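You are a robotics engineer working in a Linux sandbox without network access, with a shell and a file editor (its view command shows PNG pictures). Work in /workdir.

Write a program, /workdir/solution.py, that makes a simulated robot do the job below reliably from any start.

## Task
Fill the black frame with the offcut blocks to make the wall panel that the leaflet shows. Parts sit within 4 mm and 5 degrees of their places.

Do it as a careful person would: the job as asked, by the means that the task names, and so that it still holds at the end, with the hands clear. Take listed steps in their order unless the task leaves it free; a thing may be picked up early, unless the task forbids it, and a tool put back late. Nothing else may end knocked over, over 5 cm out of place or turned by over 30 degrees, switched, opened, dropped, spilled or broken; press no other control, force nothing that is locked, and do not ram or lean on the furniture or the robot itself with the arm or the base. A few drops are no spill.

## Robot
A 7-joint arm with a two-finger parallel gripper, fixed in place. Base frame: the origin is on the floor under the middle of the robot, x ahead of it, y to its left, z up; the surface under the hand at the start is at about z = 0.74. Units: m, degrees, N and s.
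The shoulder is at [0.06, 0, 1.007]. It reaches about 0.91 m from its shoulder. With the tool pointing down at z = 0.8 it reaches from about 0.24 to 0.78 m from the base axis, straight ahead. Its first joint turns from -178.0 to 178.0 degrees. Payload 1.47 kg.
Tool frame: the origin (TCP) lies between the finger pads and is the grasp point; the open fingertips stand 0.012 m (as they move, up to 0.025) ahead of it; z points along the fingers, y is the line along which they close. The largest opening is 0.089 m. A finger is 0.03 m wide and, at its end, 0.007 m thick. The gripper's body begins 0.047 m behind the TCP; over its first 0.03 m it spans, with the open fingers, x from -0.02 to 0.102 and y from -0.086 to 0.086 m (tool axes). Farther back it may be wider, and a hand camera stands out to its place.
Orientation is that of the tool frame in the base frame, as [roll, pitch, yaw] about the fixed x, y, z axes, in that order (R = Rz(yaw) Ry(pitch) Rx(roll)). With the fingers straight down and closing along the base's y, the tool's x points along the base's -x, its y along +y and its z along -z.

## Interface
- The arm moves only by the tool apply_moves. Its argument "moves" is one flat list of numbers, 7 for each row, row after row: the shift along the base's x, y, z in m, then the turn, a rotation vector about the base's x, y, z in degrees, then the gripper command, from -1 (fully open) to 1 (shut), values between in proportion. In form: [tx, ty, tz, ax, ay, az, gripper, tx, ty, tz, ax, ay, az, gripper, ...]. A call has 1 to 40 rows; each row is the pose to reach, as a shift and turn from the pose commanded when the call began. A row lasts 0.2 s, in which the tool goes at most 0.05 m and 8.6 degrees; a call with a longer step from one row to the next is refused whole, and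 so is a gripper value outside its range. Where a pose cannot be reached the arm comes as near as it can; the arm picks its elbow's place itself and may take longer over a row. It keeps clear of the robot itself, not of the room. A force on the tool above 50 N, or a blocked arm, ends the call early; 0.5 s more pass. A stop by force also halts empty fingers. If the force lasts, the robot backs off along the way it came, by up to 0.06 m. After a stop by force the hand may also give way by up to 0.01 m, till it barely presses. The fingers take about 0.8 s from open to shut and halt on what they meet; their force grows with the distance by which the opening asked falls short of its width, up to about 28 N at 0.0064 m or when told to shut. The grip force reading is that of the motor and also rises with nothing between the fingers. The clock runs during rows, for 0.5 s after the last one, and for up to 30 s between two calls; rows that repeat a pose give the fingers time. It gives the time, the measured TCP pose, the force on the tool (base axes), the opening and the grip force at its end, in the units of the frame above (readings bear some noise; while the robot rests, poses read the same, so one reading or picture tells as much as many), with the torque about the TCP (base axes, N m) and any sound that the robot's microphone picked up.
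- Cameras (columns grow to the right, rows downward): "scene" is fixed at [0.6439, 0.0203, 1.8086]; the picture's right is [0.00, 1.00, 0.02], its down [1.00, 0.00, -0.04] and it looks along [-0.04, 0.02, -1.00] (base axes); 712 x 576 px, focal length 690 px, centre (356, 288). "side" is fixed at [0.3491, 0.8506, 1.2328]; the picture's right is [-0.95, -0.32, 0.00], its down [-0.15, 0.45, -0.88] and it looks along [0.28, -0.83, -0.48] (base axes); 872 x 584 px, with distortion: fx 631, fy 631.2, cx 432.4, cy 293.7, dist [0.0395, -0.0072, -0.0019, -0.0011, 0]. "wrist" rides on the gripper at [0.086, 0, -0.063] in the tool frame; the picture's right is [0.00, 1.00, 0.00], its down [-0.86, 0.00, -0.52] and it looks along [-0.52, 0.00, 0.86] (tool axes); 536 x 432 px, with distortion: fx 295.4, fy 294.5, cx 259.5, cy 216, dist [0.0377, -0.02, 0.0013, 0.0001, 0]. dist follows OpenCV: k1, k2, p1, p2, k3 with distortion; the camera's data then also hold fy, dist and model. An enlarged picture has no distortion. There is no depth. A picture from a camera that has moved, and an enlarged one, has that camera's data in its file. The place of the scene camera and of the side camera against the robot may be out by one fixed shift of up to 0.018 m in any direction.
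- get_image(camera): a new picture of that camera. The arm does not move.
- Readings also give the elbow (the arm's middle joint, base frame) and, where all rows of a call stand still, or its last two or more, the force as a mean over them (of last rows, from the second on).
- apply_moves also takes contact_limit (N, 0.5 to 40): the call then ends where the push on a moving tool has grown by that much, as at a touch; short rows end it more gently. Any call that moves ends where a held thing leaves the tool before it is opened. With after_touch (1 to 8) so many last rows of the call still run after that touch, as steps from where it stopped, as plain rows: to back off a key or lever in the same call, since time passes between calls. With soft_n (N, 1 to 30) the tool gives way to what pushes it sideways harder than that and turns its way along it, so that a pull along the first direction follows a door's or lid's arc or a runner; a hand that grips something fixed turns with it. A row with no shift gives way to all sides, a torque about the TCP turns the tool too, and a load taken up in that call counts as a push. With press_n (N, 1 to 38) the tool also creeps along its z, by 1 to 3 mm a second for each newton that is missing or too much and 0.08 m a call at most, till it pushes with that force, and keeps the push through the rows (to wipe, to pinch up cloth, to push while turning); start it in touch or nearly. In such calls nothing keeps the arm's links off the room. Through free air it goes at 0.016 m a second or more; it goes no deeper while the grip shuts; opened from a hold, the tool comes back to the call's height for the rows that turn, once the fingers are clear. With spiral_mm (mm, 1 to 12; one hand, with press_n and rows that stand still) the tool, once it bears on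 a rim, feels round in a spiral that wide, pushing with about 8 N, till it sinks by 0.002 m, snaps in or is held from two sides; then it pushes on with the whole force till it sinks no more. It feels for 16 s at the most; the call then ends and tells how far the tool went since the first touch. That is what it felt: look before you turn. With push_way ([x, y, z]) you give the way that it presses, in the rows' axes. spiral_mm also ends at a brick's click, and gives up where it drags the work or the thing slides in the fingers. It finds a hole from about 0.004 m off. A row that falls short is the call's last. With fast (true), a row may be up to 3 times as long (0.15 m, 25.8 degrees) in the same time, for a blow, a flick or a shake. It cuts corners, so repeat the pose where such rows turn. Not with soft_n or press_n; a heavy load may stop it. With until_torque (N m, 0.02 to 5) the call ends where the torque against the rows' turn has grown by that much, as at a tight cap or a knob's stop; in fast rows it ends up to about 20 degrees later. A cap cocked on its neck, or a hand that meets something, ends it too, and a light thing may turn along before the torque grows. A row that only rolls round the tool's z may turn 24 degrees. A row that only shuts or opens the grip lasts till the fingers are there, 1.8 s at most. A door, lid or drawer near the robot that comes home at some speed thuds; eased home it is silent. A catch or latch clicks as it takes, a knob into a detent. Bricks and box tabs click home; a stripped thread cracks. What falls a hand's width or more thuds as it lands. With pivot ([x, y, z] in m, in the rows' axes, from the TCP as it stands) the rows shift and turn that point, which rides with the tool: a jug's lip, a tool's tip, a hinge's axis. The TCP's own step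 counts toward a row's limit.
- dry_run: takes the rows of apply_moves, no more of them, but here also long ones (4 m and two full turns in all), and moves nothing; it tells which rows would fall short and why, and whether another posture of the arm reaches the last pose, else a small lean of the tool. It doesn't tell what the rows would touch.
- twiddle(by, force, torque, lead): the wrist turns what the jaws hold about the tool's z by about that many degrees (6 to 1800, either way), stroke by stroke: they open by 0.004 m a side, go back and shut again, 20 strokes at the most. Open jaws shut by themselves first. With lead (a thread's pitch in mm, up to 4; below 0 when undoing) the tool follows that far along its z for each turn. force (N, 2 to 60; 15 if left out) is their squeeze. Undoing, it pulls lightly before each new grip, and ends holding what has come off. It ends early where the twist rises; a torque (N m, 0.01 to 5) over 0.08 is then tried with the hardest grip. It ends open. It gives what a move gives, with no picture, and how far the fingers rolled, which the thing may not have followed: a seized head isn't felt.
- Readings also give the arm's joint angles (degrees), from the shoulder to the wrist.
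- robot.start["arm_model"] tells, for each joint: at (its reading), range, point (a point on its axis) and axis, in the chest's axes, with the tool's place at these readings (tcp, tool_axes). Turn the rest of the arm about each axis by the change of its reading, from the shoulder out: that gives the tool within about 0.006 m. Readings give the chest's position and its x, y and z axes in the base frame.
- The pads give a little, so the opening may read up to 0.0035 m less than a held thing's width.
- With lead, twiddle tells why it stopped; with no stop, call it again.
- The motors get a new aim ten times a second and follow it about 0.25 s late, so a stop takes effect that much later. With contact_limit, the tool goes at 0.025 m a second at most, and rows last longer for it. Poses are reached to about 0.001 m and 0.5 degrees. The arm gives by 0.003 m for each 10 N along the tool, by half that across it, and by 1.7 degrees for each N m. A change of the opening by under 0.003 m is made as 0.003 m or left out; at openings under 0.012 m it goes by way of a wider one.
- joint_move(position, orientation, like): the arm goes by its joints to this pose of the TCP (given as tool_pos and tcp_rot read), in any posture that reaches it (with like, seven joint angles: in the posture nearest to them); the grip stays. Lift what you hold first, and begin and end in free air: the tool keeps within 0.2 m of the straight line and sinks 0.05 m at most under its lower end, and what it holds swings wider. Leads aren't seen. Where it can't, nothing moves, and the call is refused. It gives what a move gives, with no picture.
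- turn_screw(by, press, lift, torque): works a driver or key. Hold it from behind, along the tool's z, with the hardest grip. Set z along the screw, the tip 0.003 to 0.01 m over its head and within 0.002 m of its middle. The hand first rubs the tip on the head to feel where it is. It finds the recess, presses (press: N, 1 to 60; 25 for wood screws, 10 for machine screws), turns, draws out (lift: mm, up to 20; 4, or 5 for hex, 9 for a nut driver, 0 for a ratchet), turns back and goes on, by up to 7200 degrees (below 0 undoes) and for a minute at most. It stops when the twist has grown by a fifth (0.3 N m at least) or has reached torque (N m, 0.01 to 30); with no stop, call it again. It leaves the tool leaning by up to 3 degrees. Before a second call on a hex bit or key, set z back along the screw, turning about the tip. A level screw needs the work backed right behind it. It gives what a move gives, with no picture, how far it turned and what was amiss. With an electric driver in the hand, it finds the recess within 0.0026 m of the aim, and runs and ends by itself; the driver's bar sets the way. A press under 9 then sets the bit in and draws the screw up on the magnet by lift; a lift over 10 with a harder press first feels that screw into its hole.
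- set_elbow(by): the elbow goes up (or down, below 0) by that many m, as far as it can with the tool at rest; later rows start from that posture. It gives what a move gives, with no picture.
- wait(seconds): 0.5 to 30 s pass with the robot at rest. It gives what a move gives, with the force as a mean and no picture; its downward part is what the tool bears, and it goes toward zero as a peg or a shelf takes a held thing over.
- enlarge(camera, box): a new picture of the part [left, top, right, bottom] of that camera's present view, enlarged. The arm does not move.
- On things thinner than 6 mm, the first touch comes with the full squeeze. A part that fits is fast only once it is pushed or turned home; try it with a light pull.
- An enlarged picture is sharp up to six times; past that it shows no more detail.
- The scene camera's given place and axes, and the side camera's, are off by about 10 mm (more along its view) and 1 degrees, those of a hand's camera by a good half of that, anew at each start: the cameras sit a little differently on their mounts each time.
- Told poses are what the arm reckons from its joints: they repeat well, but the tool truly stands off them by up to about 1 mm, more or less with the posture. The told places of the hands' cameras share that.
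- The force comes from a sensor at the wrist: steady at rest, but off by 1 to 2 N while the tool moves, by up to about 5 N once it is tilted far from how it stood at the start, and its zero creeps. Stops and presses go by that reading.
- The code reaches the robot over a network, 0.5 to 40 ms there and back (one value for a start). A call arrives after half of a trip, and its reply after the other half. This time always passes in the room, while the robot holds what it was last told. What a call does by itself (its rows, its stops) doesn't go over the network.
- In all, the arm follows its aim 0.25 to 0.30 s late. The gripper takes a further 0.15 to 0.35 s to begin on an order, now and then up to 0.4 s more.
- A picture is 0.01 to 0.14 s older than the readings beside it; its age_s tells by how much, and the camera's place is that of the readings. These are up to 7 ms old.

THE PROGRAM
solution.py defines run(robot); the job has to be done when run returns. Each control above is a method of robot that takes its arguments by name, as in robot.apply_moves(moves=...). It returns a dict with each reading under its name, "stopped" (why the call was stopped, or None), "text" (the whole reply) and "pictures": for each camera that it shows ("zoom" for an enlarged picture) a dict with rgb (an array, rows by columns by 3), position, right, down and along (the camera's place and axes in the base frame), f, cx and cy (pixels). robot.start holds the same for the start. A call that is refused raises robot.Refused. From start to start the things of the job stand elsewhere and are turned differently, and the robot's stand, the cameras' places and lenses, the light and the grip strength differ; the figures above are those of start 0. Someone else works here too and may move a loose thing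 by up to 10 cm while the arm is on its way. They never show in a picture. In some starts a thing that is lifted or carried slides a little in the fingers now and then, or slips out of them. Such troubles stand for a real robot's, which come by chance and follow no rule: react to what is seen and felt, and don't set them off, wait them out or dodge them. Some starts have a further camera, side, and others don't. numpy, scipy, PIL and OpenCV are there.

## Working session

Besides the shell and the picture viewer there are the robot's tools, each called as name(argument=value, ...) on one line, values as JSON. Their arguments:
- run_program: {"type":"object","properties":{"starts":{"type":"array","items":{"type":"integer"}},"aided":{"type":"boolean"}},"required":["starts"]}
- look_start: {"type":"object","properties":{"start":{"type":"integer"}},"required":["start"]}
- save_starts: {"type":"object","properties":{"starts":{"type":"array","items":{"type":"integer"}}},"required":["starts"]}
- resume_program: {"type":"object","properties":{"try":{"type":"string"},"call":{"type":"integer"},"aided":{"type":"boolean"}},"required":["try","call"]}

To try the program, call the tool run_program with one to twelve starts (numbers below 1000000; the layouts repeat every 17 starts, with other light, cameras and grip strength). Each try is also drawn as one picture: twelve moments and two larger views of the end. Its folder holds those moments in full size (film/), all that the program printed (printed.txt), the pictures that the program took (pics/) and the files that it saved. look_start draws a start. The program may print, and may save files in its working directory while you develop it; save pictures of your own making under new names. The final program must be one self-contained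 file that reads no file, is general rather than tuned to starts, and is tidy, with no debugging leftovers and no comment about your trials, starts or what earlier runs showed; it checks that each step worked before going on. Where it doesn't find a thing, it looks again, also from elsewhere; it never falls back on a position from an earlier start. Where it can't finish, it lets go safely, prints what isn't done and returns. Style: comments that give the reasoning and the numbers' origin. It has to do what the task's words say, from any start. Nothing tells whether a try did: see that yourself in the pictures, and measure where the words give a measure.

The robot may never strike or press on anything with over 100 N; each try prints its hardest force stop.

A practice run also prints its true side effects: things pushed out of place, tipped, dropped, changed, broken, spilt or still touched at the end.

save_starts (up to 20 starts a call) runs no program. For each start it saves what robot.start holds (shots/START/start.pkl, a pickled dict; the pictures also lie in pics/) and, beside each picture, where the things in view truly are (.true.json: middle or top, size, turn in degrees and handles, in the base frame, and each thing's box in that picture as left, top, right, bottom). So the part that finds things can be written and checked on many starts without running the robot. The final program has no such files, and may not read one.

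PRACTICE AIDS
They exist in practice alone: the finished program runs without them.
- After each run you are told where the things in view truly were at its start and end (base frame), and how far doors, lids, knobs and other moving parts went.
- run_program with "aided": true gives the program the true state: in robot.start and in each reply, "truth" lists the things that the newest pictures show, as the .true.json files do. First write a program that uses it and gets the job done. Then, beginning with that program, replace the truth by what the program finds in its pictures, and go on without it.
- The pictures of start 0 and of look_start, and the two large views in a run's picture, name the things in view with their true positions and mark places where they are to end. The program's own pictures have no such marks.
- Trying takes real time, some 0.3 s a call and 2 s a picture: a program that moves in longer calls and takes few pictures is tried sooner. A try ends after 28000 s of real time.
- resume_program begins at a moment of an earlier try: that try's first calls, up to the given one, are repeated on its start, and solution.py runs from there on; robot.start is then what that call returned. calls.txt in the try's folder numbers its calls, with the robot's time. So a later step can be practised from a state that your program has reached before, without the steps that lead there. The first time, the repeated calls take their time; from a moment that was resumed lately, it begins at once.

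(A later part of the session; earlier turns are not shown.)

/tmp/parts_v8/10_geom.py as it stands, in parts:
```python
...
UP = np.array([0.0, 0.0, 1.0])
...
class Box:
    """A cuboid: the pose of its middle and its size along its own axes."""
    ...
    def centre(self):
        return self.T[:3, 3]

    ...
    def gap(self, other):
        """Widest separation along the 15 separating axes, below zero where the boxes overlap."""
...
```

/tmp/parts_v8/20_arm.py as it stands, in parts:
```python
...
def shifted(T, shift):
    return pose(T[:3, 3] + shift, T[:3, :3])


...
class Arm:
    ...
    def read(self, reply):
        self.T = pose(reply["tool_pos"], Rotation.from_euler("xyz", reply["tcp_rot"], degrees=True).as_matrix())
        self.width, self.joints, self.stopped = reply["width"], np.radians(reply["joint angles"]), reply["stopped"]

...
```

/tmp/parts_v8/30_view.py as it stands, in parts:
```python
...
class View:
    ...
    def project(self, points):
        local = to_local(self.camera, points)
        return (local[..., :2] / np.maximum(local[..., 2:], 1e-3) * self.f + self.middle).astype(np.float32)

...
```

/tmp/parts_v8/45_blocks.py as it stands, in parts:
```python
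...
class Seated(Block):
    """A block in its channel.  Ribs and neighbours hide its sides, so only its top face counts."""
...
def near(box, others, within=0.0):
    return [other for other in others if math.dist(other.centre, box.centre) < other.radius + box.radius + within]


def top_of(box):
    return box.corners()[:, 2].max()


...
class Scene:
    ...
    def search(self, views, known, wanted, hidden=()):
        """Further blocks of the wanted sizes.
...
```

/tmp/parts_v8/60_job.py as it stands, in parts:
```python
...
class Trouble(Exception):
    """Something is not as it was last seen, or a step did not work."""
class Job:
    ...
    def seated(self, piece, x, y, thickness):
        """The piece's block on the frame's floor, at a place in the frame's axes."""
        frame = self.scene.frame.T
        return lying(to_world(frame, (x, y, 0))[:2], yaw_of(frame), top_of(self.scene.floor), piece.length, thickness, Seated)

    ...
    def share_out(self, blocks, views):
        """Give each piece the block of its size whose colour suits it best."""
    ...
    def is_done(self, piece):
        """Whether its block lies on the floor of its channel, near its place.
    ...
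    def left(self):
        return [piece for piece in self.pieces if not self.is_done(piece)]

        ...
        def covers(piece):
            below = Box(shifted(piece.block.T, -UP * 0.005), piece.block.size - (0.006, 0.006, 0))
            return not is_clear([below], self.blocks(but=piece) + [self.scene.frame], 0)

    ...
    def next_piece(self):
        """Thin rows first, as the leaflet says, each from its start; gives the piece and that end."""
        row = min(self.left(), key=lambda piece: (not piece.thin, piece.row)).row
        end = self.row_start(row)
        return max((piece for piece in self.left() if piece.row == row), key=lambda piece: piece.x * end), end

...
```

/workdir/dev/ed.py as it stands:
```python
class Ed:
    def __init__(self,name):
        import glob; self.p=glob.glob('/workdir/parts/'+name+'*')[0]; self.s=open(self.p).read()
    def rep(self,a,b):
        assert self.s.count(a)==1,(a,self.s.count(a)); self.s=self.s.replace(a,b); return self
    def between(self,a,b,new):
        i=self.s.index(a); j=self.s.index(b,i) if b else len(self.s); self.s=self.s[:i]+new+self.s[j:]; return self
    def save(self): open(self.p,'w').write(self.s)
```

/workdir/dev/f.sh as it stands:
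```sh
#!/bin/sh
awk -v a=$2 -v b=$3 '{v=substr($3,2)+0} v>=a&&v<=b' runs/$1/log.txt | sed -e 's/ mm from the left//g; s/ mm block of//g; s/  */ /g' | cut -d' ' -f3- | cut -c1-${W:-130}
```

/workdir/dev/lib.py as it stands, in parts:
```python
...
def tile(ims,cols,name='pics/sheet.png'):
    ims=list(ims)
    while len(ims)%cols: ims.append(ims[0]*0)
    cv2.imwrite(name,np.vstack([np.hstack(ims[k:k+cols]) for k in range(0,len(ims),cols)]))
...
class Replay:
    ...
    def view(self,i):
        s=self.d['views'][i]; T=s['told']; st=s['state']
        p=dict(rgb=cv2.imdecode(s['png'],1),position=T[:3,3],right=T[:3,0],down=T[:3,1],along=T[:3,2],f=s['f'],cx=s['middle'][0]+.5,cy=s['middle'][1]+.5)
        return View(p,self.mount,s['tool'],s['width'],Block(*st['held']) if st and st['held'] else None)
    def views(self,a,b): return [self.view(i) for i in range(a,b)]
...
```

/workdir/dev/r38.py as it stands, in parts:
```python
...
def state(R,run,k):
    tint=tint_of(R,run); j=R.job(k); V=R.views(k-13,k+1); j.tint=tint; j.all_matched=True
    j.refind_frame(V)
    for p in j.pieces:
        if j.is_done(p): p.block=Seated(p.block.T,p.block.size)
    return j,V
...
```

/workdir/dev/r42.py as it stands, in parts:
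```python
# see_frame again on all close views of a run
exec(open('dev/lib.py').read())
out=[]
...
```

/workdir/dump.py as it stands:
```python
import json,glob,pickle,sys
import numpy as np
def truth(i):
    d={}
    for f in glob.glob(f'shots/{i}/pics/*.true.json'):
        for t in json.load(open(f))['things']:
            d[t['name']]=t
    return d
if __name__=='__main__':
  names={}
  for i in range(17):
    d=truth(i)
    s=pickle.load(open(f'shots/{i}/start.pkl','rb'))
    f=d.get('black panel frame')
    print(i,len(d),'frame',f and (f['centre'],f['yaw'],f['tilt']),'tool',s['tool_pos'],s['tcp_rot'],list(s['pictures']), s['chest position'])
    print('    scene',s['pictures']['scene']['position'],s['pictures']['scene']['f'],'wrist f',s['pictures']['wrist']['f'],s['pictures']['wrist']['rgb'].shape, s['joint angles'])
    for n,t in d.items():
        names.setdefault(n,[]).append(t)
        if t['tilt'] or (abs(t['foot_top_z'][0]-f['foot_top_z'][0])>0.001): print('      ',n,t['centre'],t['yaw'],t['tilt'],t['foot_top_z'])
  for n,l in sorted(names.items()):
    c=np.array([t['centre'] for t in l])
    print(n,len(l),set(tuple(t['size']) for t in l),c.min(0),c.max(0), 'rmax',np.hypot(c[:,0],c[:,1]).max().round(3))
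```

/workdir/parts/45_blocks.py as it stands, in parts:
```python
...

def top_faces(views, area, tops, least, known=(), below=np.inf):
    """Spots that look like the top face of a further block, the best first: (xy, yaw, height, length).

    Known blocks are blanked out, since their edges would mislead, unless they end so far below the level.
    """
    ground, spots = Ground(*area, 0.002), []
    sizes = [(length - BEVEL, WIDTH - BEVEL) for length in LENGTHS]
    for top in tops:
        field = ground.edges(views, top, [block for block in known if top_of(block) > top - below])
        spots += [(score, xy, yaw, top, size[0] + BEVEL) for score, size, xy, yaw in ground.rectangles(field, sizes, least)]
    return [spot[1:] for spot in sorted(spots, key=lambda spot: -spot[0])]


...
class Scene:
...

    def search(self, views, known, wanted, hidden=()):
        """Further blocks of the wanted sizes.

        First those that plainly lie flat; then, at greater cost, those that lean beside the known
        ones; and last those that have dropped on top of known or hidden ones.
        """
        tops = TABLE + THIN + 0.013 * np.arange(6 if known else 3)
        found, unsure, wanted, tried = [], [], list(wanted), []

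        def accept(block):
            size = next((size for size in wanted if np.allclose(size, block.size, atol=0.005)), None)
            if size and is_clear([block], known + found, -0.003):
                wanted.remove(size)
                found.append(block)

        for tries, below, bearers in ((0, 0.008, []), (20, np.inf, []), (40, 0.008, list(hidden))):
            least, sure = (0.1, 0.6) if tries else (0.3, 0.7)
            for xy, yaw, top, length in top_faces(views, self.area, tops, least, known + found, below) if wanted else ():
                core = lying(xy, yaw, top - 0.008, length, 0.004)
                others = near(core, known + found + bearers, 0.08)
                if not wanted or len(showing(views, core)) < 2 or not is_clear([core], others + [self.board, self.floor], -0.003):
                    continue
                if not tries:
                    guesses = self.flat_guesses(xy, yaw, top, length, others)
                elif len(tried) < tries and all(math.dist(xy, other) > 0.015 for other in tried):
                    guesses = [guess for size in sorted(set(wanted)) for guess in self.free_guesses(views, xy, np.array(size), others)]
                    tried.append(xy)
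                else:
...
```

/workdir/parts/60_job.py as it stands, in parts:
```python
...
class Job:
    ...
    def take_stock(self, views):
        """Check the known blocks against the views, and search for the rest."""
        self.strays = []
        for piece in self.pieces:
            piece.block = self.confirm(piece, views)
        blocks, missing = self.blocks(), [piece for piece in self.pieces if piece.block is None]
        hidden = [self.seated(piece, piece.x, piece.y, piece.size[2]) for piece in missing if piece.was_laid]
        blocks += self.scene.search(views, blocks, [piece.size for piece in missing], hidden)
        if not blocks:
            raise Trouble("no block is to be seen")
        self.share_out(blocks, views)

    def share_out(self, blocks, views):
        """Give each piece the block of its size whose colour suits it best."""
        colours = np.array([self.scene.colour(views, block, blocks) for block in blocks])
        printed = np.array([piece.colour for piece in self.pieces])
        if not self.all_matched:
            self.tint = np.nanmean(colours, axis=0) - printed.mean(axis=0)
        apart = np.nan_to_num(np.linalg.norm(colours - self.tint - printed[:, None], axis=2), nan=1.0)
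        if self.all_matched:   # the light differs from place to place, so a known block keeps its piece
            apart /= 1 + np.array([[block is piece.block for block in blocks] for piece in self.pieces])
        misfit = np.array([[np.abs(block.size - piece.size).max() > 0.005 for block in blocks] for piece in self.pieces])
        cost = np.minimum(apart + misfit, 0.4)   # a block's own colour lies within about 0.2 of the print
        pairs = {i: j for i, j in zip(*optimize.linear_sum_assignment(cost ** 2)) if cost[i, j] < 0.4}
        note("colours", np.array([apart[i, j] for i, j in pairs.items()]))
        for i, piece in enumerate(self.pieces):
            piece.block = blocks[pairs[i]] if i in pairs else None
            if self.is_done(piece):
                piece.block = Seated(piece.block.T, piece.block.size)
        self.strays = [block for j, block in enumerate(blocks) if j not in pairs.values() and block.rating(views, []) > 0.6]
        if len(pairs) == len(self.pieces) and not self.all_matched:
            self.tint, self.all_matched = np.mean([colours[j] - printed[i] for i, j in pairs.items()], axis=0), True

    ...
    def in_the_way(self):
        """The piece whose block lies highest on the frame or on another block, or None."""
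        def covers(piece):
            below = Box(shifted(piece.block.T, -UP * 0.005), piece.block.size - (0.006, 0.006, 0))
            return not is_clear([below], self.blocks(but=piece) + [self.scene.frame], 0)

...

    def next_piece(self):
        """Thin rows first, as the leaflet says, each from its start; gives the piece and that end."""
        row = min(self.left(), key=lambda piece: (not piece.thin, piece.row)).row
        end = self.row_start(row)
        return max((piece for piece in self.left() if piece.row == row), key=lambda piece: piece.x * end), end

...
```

run_program(starts=[3,104,107,108,109,111], aided=true)

```text
start 3: the program ran to its end; ended at 1300 s after 764 calls; force stops 0; side effects: none; picture: runs/022_start3/film.png
truly, at the start (base frame, m): black panel frame middle [0.623, -0.02, 0.76], turned -90.0 degrees; long thin oak block middle [0.666, 0.214, 0.76], turned -91.0 degrees; short thin walnut block middle [0.651, 0.402, 0.761], turned -11.0 degrees; medium thin grey block middle [0.518, -0.352, 0.76], turned -91.0 degrees; medium thin red block middle [0.518, -0.246, 0.761], turned -89.0 degrees; short thick red block middle [0.725, -0.22, 0.767], turned 110.0 degrees; longest thick maple block middle [0.736, -0.376, 0.768], turned -58.0 degrees; medium thick walnut block middle [0.585, -0.352, 0.767], turned -91.0 degrees; short thick cherry block middle [0.809, 0.258, 0.756], turned 140.0 degrees; longest thin grey block middle [0.409, -0.337, 0.755], turned 90.0 degrees; medium thin cherry block middle [0.585, -0.246, 0.761], turned -91.0 degrees; long thin maple block middle [0.719, 0.3, 0.76], turned -92.0 degrees; long thick walnut block middle [0.652, -0.34, 0.768], turned -88.0 degrees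; short thick maple block middle [0.518, 0.194, 0.767], turned -89.0 degrees; long thick red block middle [0.518, 0.336, 0.767], turned 107.0 degrees; short thick grey block middle [0.455, -0.024, 0.768], turned 155.0 degrees
truly, at the end (base frame, m): black panel frame middle [0.623, -0.021, 0.76], turned -90.0 degrees; long thin oak block middle [0.691, 0.074, 0.769], turned -90.0 degrees; short thin walnut block middle [0.691, 0.002, 0.77], turned -90.0 degrees; medium thin grey block middle [0.691, -0.058, 0.769], turned -90.0 degrees; medium thin red block middle [0.691, -0.13, 0.77], turned -90.0 degrees; short thick red block middle [0.651, 0.101, 0.776], turned 90.0 degrees; longest thick maple block middle [0.65, 0.015, 0.777], turned -90.0 degrees; medium thick walnut block middle [0.651, -0.082, 0.776], turned -90.0 degrees; short thick cherry block middle [0.651, -0.142, 0.777], turned 90.0 degrees; longest thin grey block middle [0.611, 0.064, 0.769], turned 90.0 degrees; medium thin cherry block middle [0.61, -0.033, 0.77], turned -90.0 degrees; long thin maple block middle [0.61, -0.117, 0.769], turned -90.0 degrees; long thick walnut block middle [0.571, 0.076, 0.777], turned -90.0 degrees; short thick maple block middle [0.571, 0.003, 0.776], turned -90.0 degrees; long thick red block middle [0.571, -0.07, 0.776], turned 90.0 degrees; short thick grey block middle [0.571, -0.142, 0.777], turned 90.0 degrees
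Setback: the arm stopped on its way (TEST DROP).
Setback: the arm stopped on its way (TEST DROP).
Setback: the arm stopped on its way (TEST DROP).
Setback: the arm stopped on its way (TEST DROP).
Setback: the arm stopped on its way (TEST DROP).
Setback: the arm stopped on its way (TEST DROP).
Setback: the arm stopped on its way (stopped in row 7: the held thing left the tool; the commanded pose is now the measured one).
Setback: the arm stopped on its way (TEST DROP).

start 104: the program ran to its end; ended at 741 s after 368 calls; force stops 0; side effects: none; picture: runs/022_start104/film.png
truly, at the start (base frame, m): black panel frame middle [0.523, -0.02, 0.76], turned -90.0 degrees; long thin oak block middle [0.552, 0.218, 0.76], turned -90.0 degrees; short thin walnut block middle [0.527, 0.397, 0.761], turned -17.0 degrees; medium thin grey block middle [0.404, -0.381, 0.76], turned 87.0 degrees; medium thin red block middle [0.418, -0.246, 0.761], turned -89.0 degrees; short thick red block middle [0.552, -0.234, 0.767], turned -91.0 degrees; longest thick maple block middle [0.619, -0.27, 0.768], turned -91.0 degrees; medium thick walnut block middle [0.628, -0.389, 0.767], turned -29.0 degrees; short thick cherry block middle [0.696, 0.254, 0.756], turned 15.0 degrees; longest thin grey block middle [0.322, -0.369, 0.76], turned -91.0 degrees; medium thin cherry block middle [0.485, -0.246, 0.761], turned -91.0 degrees; long thin maple block middle [0.619, 0.3, 0.76], turned -92.0 degrees; long thick walnut block middle [0.489, -0.326, 0.768], turned 173.0 degrees; short thick maple block middle [0.418, 0.194, 0.767], turned -89.0 degrees; long thick red block middle [0.434, 0.346, 0.767], turned 6.0 degrees; short thick grey block middle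 [0.353, -0.123, 0.768], turned 9.0 degrees
truly, at the end (base frame, m): black panel frame middle [0.523, -0.02, 0.76], turned -90.0 degrees; long thin oak block middle [0.552, 0.218, 0.76], turned -90.0 degrees; short thin walnut block middle [0.527, 0.397, 0.761], turned -17.0 degrees; medium thin grey block middle [0.59, -0.115, 0.787], turned 91.0 degrees; medium thin red block middle [0.59, -0.125, 0.77], turned -90.0 degrees; short thick red block middle [0.552, -0.234, 0.767], turned -91.0 degrees; longest thick maple block middle [0.619, -0.27, 0.768], turned -91.0 degrees; medium thick walnut block middle [0.628, -0.389, 0.767], turned -29.0 degrees; short thick cherry block middle [0.696, 0.254, 0.756], turned 15.0 degrees; longest thin grey block middle [0.322, -0.369, 0.76], turned -91.0 degrees; medium thin cherry block middle [0.485, -0.246, 0.761], turned -91.0 degrees; long thin maple block middle [0.619, 0.3, 0.76], turned -92.0 degrees; long thick walnut block middle [0.489, -0.326, 0.768], turned 173.0 degrees; short thick maple block middle [0.418, 0.194, 0.767], turned -89.0 degrees; long thick red block middle [0.434, 0.346, 0.767], turned 6.0 degrees; short thick grey block middle [0.353, -0.123, 0.768], turned 9.0 degrees
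Setback: the arm stopped on its way (stopped in row 6: the held thing left the tool; the commanded pose is now the measured one).
Setback: the arm stopped on its way (TEST DROP).
Setback: the thin 72 mm block of row 1, 216 mm from the left is not to be seen.
Setback: the arm stopped on its way (TEST DROP).
Setback: the thin 72 mm block of row 1, 216 mm from the left is no longer where it was.
Setback: the thin 72 mm block of row 1, 144 mm from the left is no longer where it was.
Setback: the thin 72 mm block of row 1, 216 mm from the left is no longer where it was.
Setback: the thin 72 mm block of row 1, 216 mm from the left is not to be seen.
Setback: the thin 72 mm block of row 1, 144 mm from the left is no longer where it was.
Not done: the thin 96 mm block of row 1, 0 mm from the left.
Not done: the thin 48 mm block of row 1, 96 mm from the left.
Not done: the thin 72 mm block of row 1, 144 mm from the left.
Not done: the thin 72 mm block of row 1, 216 mm from the left.
Not done: the thick 48 mm block of row 2, 0 mm from the left.
Not done: the thick 120 mm block of row 2, 48 mm from the left.
Not done: the thick 72 mm block of row 2, 168 mm from the left.
Not done: the thick 48 mm block of row 2, 240 mm from the left.
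Not done: the thin 120 mm block of row 3, 0 mm from the left.
Not done: the thin 72 mm block of row 3, 120 mm from the left.
Not done: the thin 96 mm block of row 3, 192 mm from the left.
Not done: the thick 96 mm block of row 4, 0 mm from the left.
Not done: the thick 48 mm block of row 4, 96 mm from the left.
Not done: the thick 96 mm block of row 4, 144 mm from the left.
Not done: the thick 48 mm block of row 4, 240 mm from the left.
Not done: the thin 72 mm block of row 5, 0 mm from the left.
Not done: the thin 96 mm block of row 5, 72 mm from the left.
Not done: the thin 48 mm block of row 5, 168 mm from the left.
Not done: the thin 72 mm block of row 5, 216 mm from the left.

start 107: the program ran to its end; ended at 1321 s after 723 calls; force stops 0; side effects: none; picture: runs/022_start107/film.png
truly, at the start (base frame, m): black panel frame middle [0.494, -0.011, 0.76], turned -88.0 degrees; long thin oak block middle [0.552, 0.218, 0.76], turned -90.0 degrees; short thin walnut block middle [0.531, 0.314, 0.761], turned 90.0 degrees; medium thin grey block middle [0.418, -0.352, 0.76], turned -91.0 degrees; medium thin red block middle [0.633, -0.381, 0.761], turned -39.0 degrees; short thick red block middle [0.677, -0.268, 0.755], turned 179.0 degrees; longest thick maple block middle [0.619, -0.27, 0.768], turned -91.0 degrees; medium thick walnut block middle [0.485, -0.352, 0.767], turned -91.0 degrees; short thick cherry block middle [0.691, 0.242, 0.756], turned -40.0 degrees; longest thin grey block middle [0.331, -0.394, 0.76], turned -54.0 degrees; medium thin cherry block middle [0.485, -0.246, 0.761], turned -91.0 degrees; long thin maple block middle [0.615, 0.359, 0.76], turned -107.0 degrees; long thick walnut block middle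 [0.552, -0.34, 0.768], turned -88.0 degrees; short thick maple block middle [0.418, 0.194, 0.767], turned -89.0 degrees; long thick red block middle [0.418, 0.3, 0.767], turned -88.0 degrees; short thick grey block middle [0.327, -0.242, 0.768], turned 27.0 degrees
truly, at the end (base frame, m): black panel frame middle [0.494, -0.012, 0.76], turned -88.0 degrees; long thin oak block middle [0.558, 0.086, 0.769], turned -88.0 degrees; short thin walnut block middle [0.561, 0.013, 0.77], turned 92.0 degrees; medium thin grey block middle [0.563, -0.047, 0.769], turned 92.0 degrees; medium thin red block middle [0.565, -0.119, 0.77], turned -88.0 degrees; short thick red block middle [0.518, 0.108, 0.776], turned -88.0 degrees; longest thick maple block middle [0.52, 0.024, 0.777], turned -88.0 degrees; medium thick walnut block middle [0.524, -0.072, 0.776], turned -88.0 degrees; short thick cherry block middle [0.526, -0.132, 0.777], turned 92.0 degrees; longest thin grey block middle [0.479, 0.071, 0.769], turned -88.0 degrees; medium thin cherry block middle [0.482, -0.025, 0.77], turned -88.0 degrees; long thin maple block middle [0.485, -0.109, 0.769], turned -88.0 degrees; long thick walnut block middle [0.438, 0.081, 0.777], turned -88.0 degrees; short thick maple block middle [0.441, 0.009, 0.776], turned -88.0 degrees; long thick red block middle [0.443, -0.063, 0.776], turned -88.0 degrees; short thick grey block middle [0.446, -0.135, 0.777], turned 92.0 degrees
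Setback: the arm stopped on its way (TEST DROP).
Setback: the arm stopped on its way (TEST DROP).
Setback: the fingers met something on the way down to the thin 96 mm block of row 3, 192 mm from the left.
Setback: the arm stopped on its way (TEST DROP).
Setback: the arm stopped on its way (TEST DROP).
Setback: the arm stopped on its way (TEST DROP).
Setback: the arm stopped on its way (TEST DROP).
Setback: the arm stopped on its way (TEST DROP).

start 108: the program ran to its end; ended at 1866 s after 1038 calls; force stops 0; side effects: none; picture: runs/022_start108/film.png
truly, at the start (base frame, m): black panel frame middle [0.567, -0.041, 0.76], turned -169.0 degrees; long thin oak block middle [0.652, 0.218, 0.76], turned -90.0 degrees; short thin walnut block middle [0.638, 0.395, 0.761], turned 33.0 degrees; medium thin grey block middle [0.518, -0.352, 0.76], turned -91.0 degrees; medium thin red block middle [0.518, -0.246, 0.761], turned -89.0 degrees; short thick red block middle [0.652, -0.234, 0.767], turned -91.0 degrees; longest thick maple block middle [0.719, -0.27, 0.768], turned -91.0 degrees; medium thick walnut block middle [0.585, -0.352, 0.767], turned -91.0 degrees; short thick cherry block middle [0.803, 0.294, 0.756], turned 67.0 degrees; longest thin grey block middle [0.451, -0.352, 0.76], turned -92.0 degrees; medium thin cherry block middle [0.585, -0.246, 0.761], turned -91.0 degrees; long thin maple block middle [0.719, 0.3, 0.76], turned -92.0 degrees; long thick walnut block middle [0.652, -0.34, 0.768], turned -88.0 degrees; short thick maple block middle [0.518, 0.194, 0.767], turned -89.0 degrees; long thick red block middle [0.518, 0.3, 0.767], turned -88.0 degrees; short thick grey block middle [0.451, -0.234,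 0.768], turned -88.0 degrees
truly, at the end (base frame, m): black panel frame middle [0.568, -0.041, 0.76], turned -169.0 degrees; long thin oak block middle [0.677, -0.089, 0.769], turned -169.0 degrees; short thin walnut block middle [0.606, -0.103, 0.77], turned 11.0 degrees; medium thin grey block middle [0.547, -0.114, 0.769], turned 11.0 degrees; medium thin red block middle [0.476, -0.128, 0.77], turned 11.0 degrees; short thick red block middle [0.692, -0.045, 0.776], turned 11.0 degrees; longest thick maple block middle [0.61, -0.061, 0.777], turned 11.0 degrees; medium thick walnut block middle [0.516, -0.079, 0.776], turned 11.0 degrees; short thick cherry block middle [0.457, -0.09, 0.777], turned 11.0 degrees; longest thin grey block middle [0.65, -0.013, 0.769], turned 11.0 degrees; medium thin cherry block middle [0.555, -0.03, 0.77], turned -169.0 degrees; long thin maple block middle [0.473, -0.046, 0.769], turned -169.0 degrees; long thick walnut block middle [0.654, 0.03, 0.777], turned 11.0 degrees; short thick maple block middle [0.583, 0.015, 0.776], turned -169.0 degrees; long thick red block middle [0.512, 0.002, 0.776], turned -169.0 degrees; short thick grey block middle [0.461, 0.102, 0.77], turned 0.0 degrees
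Setback: the arm stopped on its way (TEST DROP).
Setback: the arm stopped on its way (stopped in row 5: the held thing left the tool; the commanded pose is now the measured one).
Setback: the arm stopped on its way (TEST DROP).
Setback: there is no free place on the mat.
Setback: the arm stopped on its way (TEST DROP).
Setback: the arm stopped on its way (TEST DROP).
Setback: the arm stopped on its way (TEST DROP).
Setback: the arm stopped on its way (TEST DROP).
Setback: the arm stopped on its way (TEST DROP).
Setback: the arm stopped on its way (stopped in row 8: the held thing left the tool; the commanded pose is now the measured one).
Setback: the thick 48 mm block of row 4, 240 mm from the left does not go into its place.
Setback: the thick 48 mm block of row 4, 240 mm from the left is not to be seen.
Setback: the thick 48 mm block of row 4, 240 mm from the left is not to be seen.
Setback: the thick 48 mm block of row 4, 240 mm from the left is no longer where it was.
Setback: the thick 48 mm block of row 4, 240 mm from the left is not to be seen.
Setback: the thick 48 mm block of row 4, 240 mm from the left is not to be seen.
Setback: the thick 48 mm block of row 4, 240 mm from the left does not go into its place.
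Not done: the thick 48 mm block of row 4, 240 mm from the left.

start 109: the program ran to its end; ended at 1477 s after 842 calls; force stops 0; side effects: none; picture: runs/022_start109/film.png
truly, at the start (base frame, m): black panel frame middle [0.573, 0.03, 0.76], turned -90.0 degrees; long thin oak block middle [0.602, 0.268, 0.76], turned -90.0 degrees; short thin walnut block middle [0.554, 0.375, 0.761], turned 123.0 degrees; medium thin grey block middle [0.468, -0.302, 0.76], turned -91.0 degrees; medium thin red block middle [0.468, -0.196, 0.761], turned -89.0 degrees; short thick red block middle [0.749, -0.273, 0.755], turned 54.0 degrees; longest thick maple block middle [0.669, -0.22, 0.768], turned -91.0 degrees; medium thick walnut block middle [0.535, -0.302, 0.767], turned -91.0 degrees; short thick cherry block middle [0.744, 0.338, 0.756], turned 130.0 degrees; longest thin grey block middle [0.401, -0.302, 0.76], turned -92.0 degrees; medium thin cherry block middle [0.535, -0.196, 0.761], turned -91.0 degrees; long thin maple block middle [0.669, 0.35, 0.76], turned -92.0 degrees; long thick walnut block middle [0.602, -0.29, 0.768], turned -88.0 degrees; short thick maple block middle [0.402, 0.007, 0.767], turned 115.0 degrees; long thick red block middle [0.468, 0.35, 0.767], turned -89.0 degrees; short thick grey block middle [0.399, -0.08, 0.768], turned -48.0 degrees
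truly, at the end (base frame, m): black panel frame middle [0.573, 0.031, 0.76], turned -90.0 degrees; long thin oak block middle [0.64, 0.128, 0.769], turned -90.0 degrees; short thin walnut block middle [0.64, 0.056, 0.77], turned 90.0 degrees; medium thin grey block middle [0.64, -0.004, 0.769], turned -90.0 degrees; medium thin red block middle [0.64, -0.076, 0.77], turned -90.0 degrees; short thick red block middle [0.6, 0.152, 0.776], turned 90.0 degrees; longest thick maple block middle [0.6, 0.068, 0.777], turned -90.0 degrees; medium thick walnut block middle [0.6, -0.028, 0.776], turned -90.0 degrees; short thick cherry block middle [0.6, -0.088, 0.777], turned 90.0 degrees; longest thin grey block middle [0.56, 0.116, 0.769], turned -90.0 degrees; medium thin cherry block middle [0.56, 0.02, 0.77], turned -90.0 degrees; long thin maple block middle [0.561, -0.064, 0.769], turned -90.0 degrees; long thick walnut block middle [0.52, 0.128, 0.777], turned -90.0 degrees; short thick maple block middle [0.52, 0.056, 0.776], turned 90.0 degrees; long thick red block middle [0.521, -0.016, 0.776], turned -90.0 degrees; short thick grey block middle [0.52, -0.088, 0.777], turned -90.0 degrees
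Setback: the arm stopped on its way (TEST DROP).
Setback: the arm stopped on its way (TEST DROP).
Setback: the fingers did not close on the thin 72 mm block of row 1, 216 mm from the left.
Setback: the arm stopped on its way (stopped in row 22: the held thing left the tool; the commanded pose is now the measured one).
Setback: the arm stopped on its way (TEST DROP).
Setback: the arm stopped on its way (TEST DROP).
Setback: the arm stopped on its way (stopped in row 12: the held thing left the tool; the commanded pose is now the measured one).
Setback: the arm stopped on its way (TEST DROP).
Setback: the arm stopped on its way (stopped in row 7: the held thing left the tool; the commanded pose is now the measured one).
Setback: the arm stopped on its way (TEST DROP).
Setback: the arm stopped on its way (TEST DROP).

start 111: the program ran to its end; ended at 1095 s after 669 calls; force stops 0; side effects: none; picture: runs/022_start111/film.png
truly, at the start (base frame, m): black panel frame middle [0.623, 0.08, 0.76], turned -90.0 degrees; long thin oak block middle [0.652, 0.318, 0.76], turned -90.0 degrees; short thin walnut block middle [0.461, 0.497, 0.761], turned -171.0 degrees; medium thin grey block middle [0.518, -0.252, 0.76], turned -91.0 degrees; medium thin red block middle [0.518, -0.146, 0.761], turned -89.0 degrees; short thick red block middle [0.652, -0.134, 0.767], turned -91.0 degrees; longest thick maple block middle [0.719, -0.17, 0.768], turned -91.0 degrees; medium thick walnut block middle [0.606, -0.28, 0.767], turned -23.0 degrees; short thick cherry block middle [0.799, 0.338, 0.756], turned 44.0 degrees; longest thin grey block middle [0.431, -0.236, 0.76], turned -110.0 degrees; medium thin cherry block middle [0.585, -0.146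, 0.761], turned -91.0 degrees; long thin maple block middle [0.675, 0.488, 0.76], turned 0.0 degrees; long thick walnut block middle [0.711, -0.288, 0.768], turned 153.0 degrees; short thick maple block middle [0.52, 0.28, 0.767], turned 71.0 degrees; long thick red block middle [0.555, 0.491, 0.767], turned -81.0 degrees; short thick grey block middle [0.421, 0.197, 0.768], turned -8.0 degrees
truly, at the end (base frame, m): black panel frame middle [0.623, 0.082, 0.76], turned -90.0 degrees; long thin oak block middle [0.691, 0.179, 0.769], turned -90.0 degrees; short thin walnut block middle [0.69, 0.107, 0.77], turned 90.0 degrees; medium thin grey block middle [0.691, 0.047, 0.769], turned -90.0 degrees; medium thin red block middle [0.691, -0.025, 0.77], turned -90.0 degrees; short thick red block middle [0.65, 0.203, 0.776], turned -90.0 degrees; longest thick maple block middle [0.651, 0.119, 0.777], turned -90.0 degrees; medium thick walnut block middle [0.651, 0.023, 0.776], turned 90.0 degrees; short thick cherry block middle [0.651, -0.038, 0.777], turned -90.0 degrees; longest thin grey block middle [0.61, 0.167, 0.769], turned -90.0 degrees; medium thin cherry block middle [0.61, 0.071, 0.77], turned -90.0 degrees; long thin maple block middle [0.611, -0.013, 0.769], turned -90.0 degrees; long thick walnut block middle [0.57, 0.179, 0.777], turned -90.0 degrees; short thick maple block middle [0.571, 0.107, 0.776], turned 90.0 degrees; long thick red block middle [0.57, 0.035, 0.776], turned -90.0 degrees; short thick grey block middle [0.571, -0.037, 0.777], turned -90.0 degrees
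Setback: the arm stopped on its way (TEST DROP).
Setback: the arm stopped on its way (TEST DROP).
Setback: the arm stopped on its way (TEST DROP).
Setback: the arm stopped on its way (TEST DROP).
Setback: the arm stopped on its way (TEST DROP).
Setback: the arm stopped on its way (TEST DROP).
```

```bash
cd /workdir; grep -v -E " (candidate|colours) " runs/022_start104/log.txt | awk '!($4=="spot" && $NF<0.4)' | sed -e 's/ mm from the left//g; s/ mm block of//g; s/mount \[[^]]*\]//; s/frame \[[^]]*\] [-0-9.]* \[[^]]*\]//; s/ nnnn.*//; s/ d \[.*//; s/  */ /g' | cut -d' ' -f4- | cut -c1-130 | sed -n 12,62p
```

```text
v38 spot 1 [ 0.42 -0.24] 0.62
v38 stock missing [] strays [] leaning []
v38 lay the thin 72 row 1, 216 1
v39 look 0.77
v39 held 0.036 0.000 [-0.02 0. 23.8 ]
v40 in hand 0.88 -0.081
v40 frame 0.87 [0.28 0.36 2.78]
v40 down 0.65 [-0.4 0.5 0.6] [-0.55 0.48 0.8 ]
v41 frame 0.86 [0.28 0.24 2.25]
v41 placed 0.87 [-1.89 0.11] 0.036
v41 lay the thin 72 row 1, 144 1.00
v42 look 0.80
v42 held 0.036 0.000 [ 0.48 0. 24.42]
v42 TROUBLE the arm stopped on its way (TEST DROP)
v56 known the thin 72 row 1, 216 0.40 0.40 False
v56 spot 2 [ 0.58 -0.19] 0.66
v56 stock missing ['the thin 72 row 1, 216'] strays [] leaning [(72, 33)]
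v56 lay the thin 72 row 1, 144 1
v57 look 0.56
v57 held 0.036 0.000 [-0.32 -0. 24.6 ]
v58 in hand 0.68 -0.34
v59 in hand 0.64 -0.47
v59 aside -1.18 [ 414.81 -225.9 760.41]
v59 TROUBLE the thin 72 row 1, 216 is not to be seen
v73 known the thin 72 row 1, 216 0.52 0.76 False
v73 known the thin 120 row 3, 0 0.45 0.50 False
v73 stock missing [] strays [] leaning []
v73 lay the thin 72 row 1, 144 1.00
v74 look 0.73
v74 held 0.036 0.000 [ 0.14 0. 24.85]
v74 TROUBLE the arm stopped on its way (TEST DROP)
v88 known the thin 72 row 1, 216 0.40 0.33 True
v88 stock missing [] strays [] leaning []
v88 lay the thin 72 row 1, 216 1
v89 look 0.47
v89 TROUBLE the thin 72 row 1, 216 is no longer where it was
v103 known the thin 72 row 1, 144 0.45 0.37 True
v103 spot 1 [ 0.59 -0.11] 0.53
v103 stock missing ['the thin 72 row 1, 216'] strays [] leaning [(72, 28)]
v103 lay the thin 72 row 1, 144 1
v104 look 0.35
v104 TROUBLE the thin 72 row 1, 144 is no longer where it was
v118 known the thin 120 row 3, 0 0.45 0.51 False
v118 spot 2 [ 0.59 -0.14] 0.40
v118 spot 21 [ 0.48 -0.23] 0.49
v118 stock missing ['the thin 72 row 1, 144'] strays [] leaning []
v118 lay the thin 72 row 1, 216 1
v119 look 0.39
v119 TROUBLE the thin 72 row 1, 216 is no longer where it was
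v133 spot 21 [ 0.49 -0.23] 0.40
v133 stock missing ['the thin 72 row 1, 144', 'the thin 72 row 1, 216'] strays [] leaning []
```

```bash
cd /workdir; cat > dev/r43.py <<'E'
# enlarged crops round a point:  RUN x y z views...
exec(open('dev/lib.py').read())
R=Replay('runs/'+sys.argv[1]); P=np.array(list(map(float,sys.argv[2:5]))); ims=[]
for i in map(int,sys.argv[5:]):
    v=R.view(i); c=v.project(P); half=80; s=2; M=np.float32([[s,0,(half-c[0])*s],[0,s,(half-c[1])*s]])
    im=cv2.warpAffine(v.rgb[:,:,::-1],M,(2*half*s,)*2,flags=cv2.INTER_CUBIC); im=(255*(im/255.)**.7).astype(np.uint8); cv2.putText(im,str(i),(5,20),0,.7,(0,255,255),2); ims.append(im)
tile(ims,4)
E
python3 dev/r43.py 022_start104 .59 -.12 .79 76 77 78 85 86 87 89 104; dev/f.sh 022_start104 88 89 | grep -v -E "candidate|spot"; dev/f.sh 022_start104 103 104 | grep -E "colours|look|known"
```

```text
408 v88 known the thin 72 row 1, 216 0.40 0.33 True d [ 0.44 -0.04 0.05] [-0. -0. 0.] t17.3
408 v88 colours [0.01 0.02 0.37 0.31 0.03 0.04 0.02 0.04 0.05 0.04 0.04 0.05 0.05 0.03 0. 0.04 0.04 0.02 0.03]
408 v88 stock mount [ 1.31 -3.8 -14.4 3.99 -11.45 0.4 ] frame [509.98 -18.77 760. ] -89.89 [313.6 221.6 16. ] missing [] strays []
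408 v88 lay the thin 72 row 1, 216 1
444 v89 look 0.47 d [-1.43 -0.32 -0.24] [-0. 0. 0.61] t16.3
444 v89 TROUBLE the thin 72 row 1, 216 is no longer where it was
482 v103 known the thin 72 row 1, 144 0.45 0.37 True d [-0.83 0.92 0.33] [ 0. -0. 0.06] t18.0
482 v103 colours [0. 0.01 0.04 0.03 0.03 0.03 0.05 0.05 0.05 0.03 0.05 0.04 0.06 0.02 0.03 0.02 0.02 0.02]
515 v104 look 0.35 d [ 0.14 -0.05 -0.57] [ 0.12 -0.33 -0.08] t17.6
```

View /workdir/pics/sheet.png

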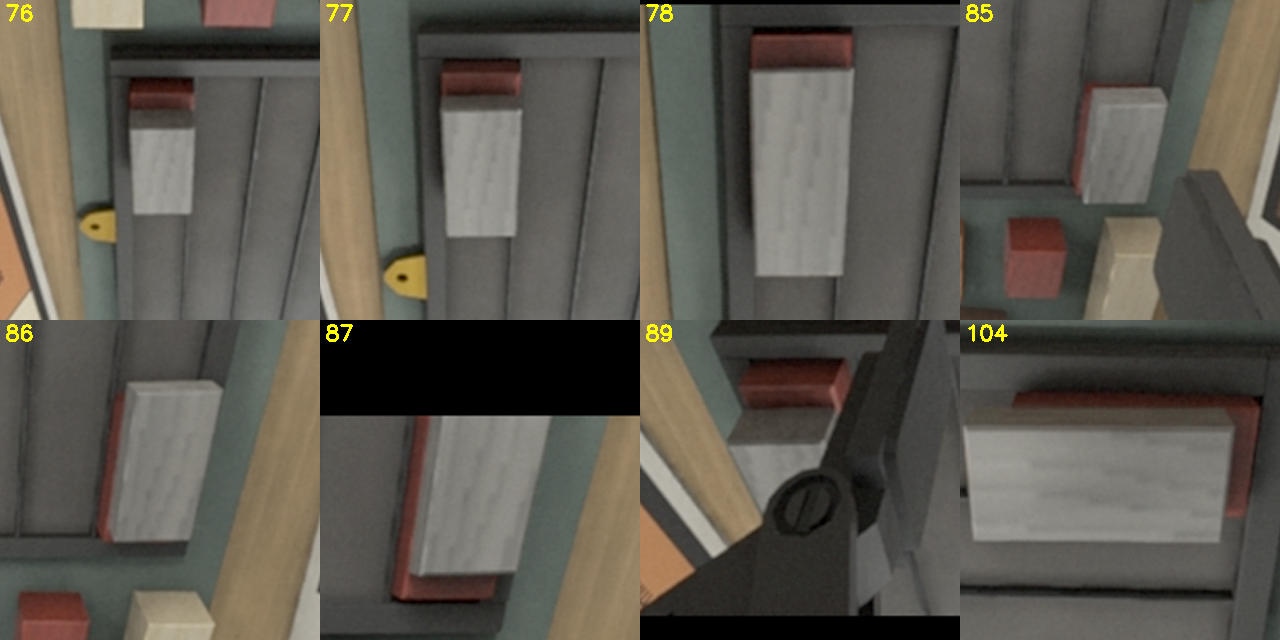

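```bash
cd /workdir; cat > /tmp/e.py <<'E'
import sys; sys.path.insert(0,'dev')
from ed import Ed
e=Ed('45_blocks')
e.rep("def search(self, views, known, wanted, hidden=()):","def search(self, views, known, wanted):")
e.rep("dropped on top of known or hidden ones.","dropped askew on top of them.")
e.rep('''        for tries, below, bearers in ((0, 0.008, []), (20, np.inf, []), (40, 0.008, list(hidden))):
            least, sure = (0.1, 0.6) if tries else (0.3, 0.7)
''','''        for tries, below, least, sure in ((0, 0.008, 0.3, 0.7), (20, np.inf, 0.1, 0.6), (40, 0.008, 0.1, 0.6)):
''')
e.rep("near(core, known + found + bearers, 0.08)","near(core, known + found, 0.08)")
e.rep('''def top_faces(''','''def lies_on(block, thing):
    """Whether a block would sink into a thing if it were lowered; mere neighbours do not count."""
    return block is not thing and Box(shifted(block.T, -UP * 0.005), block.size - (0.006, 0.006, 0)).gap(thing) < 0 < (
        block.centre[2] - thing.centre[2])


def top_faces(''')
e.rep('''    return block is not thing and Box(shifted(block.T, -UP * 0.005), block.size - (0.006, 0.006, 0)).gap(thing) < 0 < (
        block.centre[2] - thing.centre[2])
''','''    lowered = Box(shifted(block.T, -UP * 0.005), block.size - (0.006, 0.006, 0))
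    return block is not thing and lowered.gap(thing) < 0
''').save()
e=Ed('60_job')
e.between('''        blocks, missing = self.blocks(), [piece''','''    def share_out(''','''        # A laid block that no longer shows may be hidden under a dropped one.
        unseen = [piece for piece in self.pieces if piece.was_laid and piece.block is None]
        for piece in unseen:
            piece.block = self.seated(piece, piece.x, piece.y, piece.size[2])
        blocks = self.with_missing(views)
        gone = [piece for piece in unseen if not any(lies_on(block, piece.block) for block in blocks)]
        for piece in gone:
            piece.block = None
        self.share_out(self.with_missing(views) if gone else blocks, views)

    def with_missing(self, views):
        """The known blocks, and those that a search finds of the sizes still missing."""
        blocks = self.blocks()
        blocks += self.scene.search(views, blocks, [piece.size for piece in self.pieces if piece.block is None])
        if not blocks:
            raise Trouble("no block is to be seen")
        return blocks

''')
e.rep('''        if self.all_matched:   # the light differs from place to place, so a known block keeps its piece
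            apart /= 1 + np.array([[block is piece.block for block in blocks] for piece in self.pieces])
''','''        if self.all_matched:   # the light differs from place to place, so a known block keeps its piece
            own = np.array([[block is piece.block for block in blocks] for piece in self.pieces])
            covered = [any(lies_on(other, block) for other in blocks) for block in blocks]
            apart = np.where(own.any(axis=0) & covered, ~own, apart / (1 + own))
''')
e.between('''        def covers(piece):''','''    def next_piece(''','''        things = self.blocks() + [self.scene.frame]
        on_top = [piece for piece in self.left() if piece.block and any(lies_on(piece.block, thing) for thing in things)]
        return max(on_top, key=lambda piece: top_of(piece.block), default=None)

''').save()
E
python3 /tmp/e.py; python3 - <<'E'
s=open('/workdir/dev/r38.py').read()
s=s.replace("if j.is_done(p): p.block=Seated(p.block.T,p.block.size)","p.was_laid=j.is_done(p)\n        if j.is_done(p): p.block=Seated(p.block.T,p.block.size)")
open('/workdir/dev/r38.py','w').write(s)
E
(timeout 550 python3 dev/r38.py 019_start34:81:184 019_start29:136 > /tmp/a.txt 2>&1 &) ; timeout 550 python3 dev/r38.py 022_start104:88:56; sleep 60; cat /tmp/a.txt; dev/f.sh 022_start108 200 400 | grep -v -E "candidate|colours|known" | awk '!($2=="spot" && $NF<0.4)' | grep -A22 "STOP" | cut -c1-110 | tail -24
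```

```text
    known the thin 72 mm block of row 1, 216 mm from the left 0.33 True
022_start104 88 8s 19 missing []
   new the thin 72 mm block of row 1, 144 mm from the left [ 0.59  -0.114  0.787] tilt 0 yaw 91 r 0.79
    known the thin 72 mm block of row 1, 216 mm from the left 0.40 False
    spot 36 [ 0.548 -0.257] 0.40
    spot 2 [ 0.584 -0.189] 0.66
022_start104 56 167s 18 missing ['the thin 72 mm block of row 1, 216 mm from the left']
   new the thin 72 mm block of row 1, 144 mm from the left [ 0.588 -0.175  0.778] tilt 33 yaw 92 r 0.70
    known the thin 120 mm block of row 3, 0 mm from the left 0.49 False
    spot 2 [0.833 0.274] 0.59
    spot 12 [0.817 0.274] 0.59
    spot 15 [0.841 0.26 ] 0.58
019_start34 81 65s 19 missing []
   new the thick 48 mm block of row 2, 240 mm from the left [0.828 0.272 0.763] tilt 15 yaw 161 r 0.75
   new the thin 96 mm block of row 3, 192 mm from the left [0.662 0.127 0.786] tilt 0 yaw 90 r 0.70
    known the thick 48 mm block of row 2, 240 mm from the left 0.33 False
    spot 1 [0.833 0.276] 0.57
    spot 20 [0.851 0.266] 0.57
    spot 21 [0.699 0.114] 0.62
019_start34 184 66s 19 missing []
   new the thick 48 mm block of row 2, 0 mm from the left [0.701 0.113 0.776] tilt 0 yaw 89 r 0.62
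   new the thick 48 mm block of row 2, 240 mm from the left [0.828 0.272 0.762] tilt 16 yaw 161 r 0.73
    spot 21 [0.438 0.016] 0.63
019_start29 136 39s 19 missing []
   new the thick 48 mm block of row 4, 96 mm from the left [0.435 0.015 0.793] tilt 0 yaw 112 r 0.63
1274 v240 STOP stopped in row 8: the held thing left the tool; the commanded pose is now the measured one [-12
1274 v240 TROUBLE the arm stopped on its way (stopped in row 8: the held thing left the tool; the commanded po
1312 v254 spot 1 [ 0.49 -0.19] 0.45
1312 v254 spot 2 [ 0.78 -0.06] 0.000
1312 v254 spot 3 [ 0.77 -0.19] 0.000
1312 v254 spot 4 [ 0.77 -0.3 ] 0.16
1312 v254 spot 5 [ 0.78 -0.24] 0.000
1312 v254 spot 6 [0.76 0.04] 0.000
1312 v254 spot 7 [0.37 0.43] 0.12
1312 v254 spot 8 [ 0.77 -0.16] 0.000
1312 v254 spot 9 [0.77 0.05] 0.000
1312 v254 spot 10 [ 0.67 -0.16] 0.13
1312 v254 spot 11 [ 0.56 -0.16] 0.14
1312 v254 spot 12 [ 0.67 -0.14] 0.13
1312 v254 spot 13 [0.77 0.02] 0.22
1312 v254 spot 14 [ 0.59 -0.16] 0.15
1312 v254 spot 15 [ 0.54 -0.17] 0.18
1312 v254 spot 16 [ 0.78 -0.22] 0.20
1312 v254 spot 17 [ 0.47 -0.17] 0.39
1312 v254 spot 18 [ 0.78 -0.1 ] 0.000
1312 v254 spot 19 [0.37 0.34] 0.15
1312 v254 spot 20 [0.35 0.39] 0.12
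1312 v254 spot 21 [ 0.46 -0.06] 0.29
```

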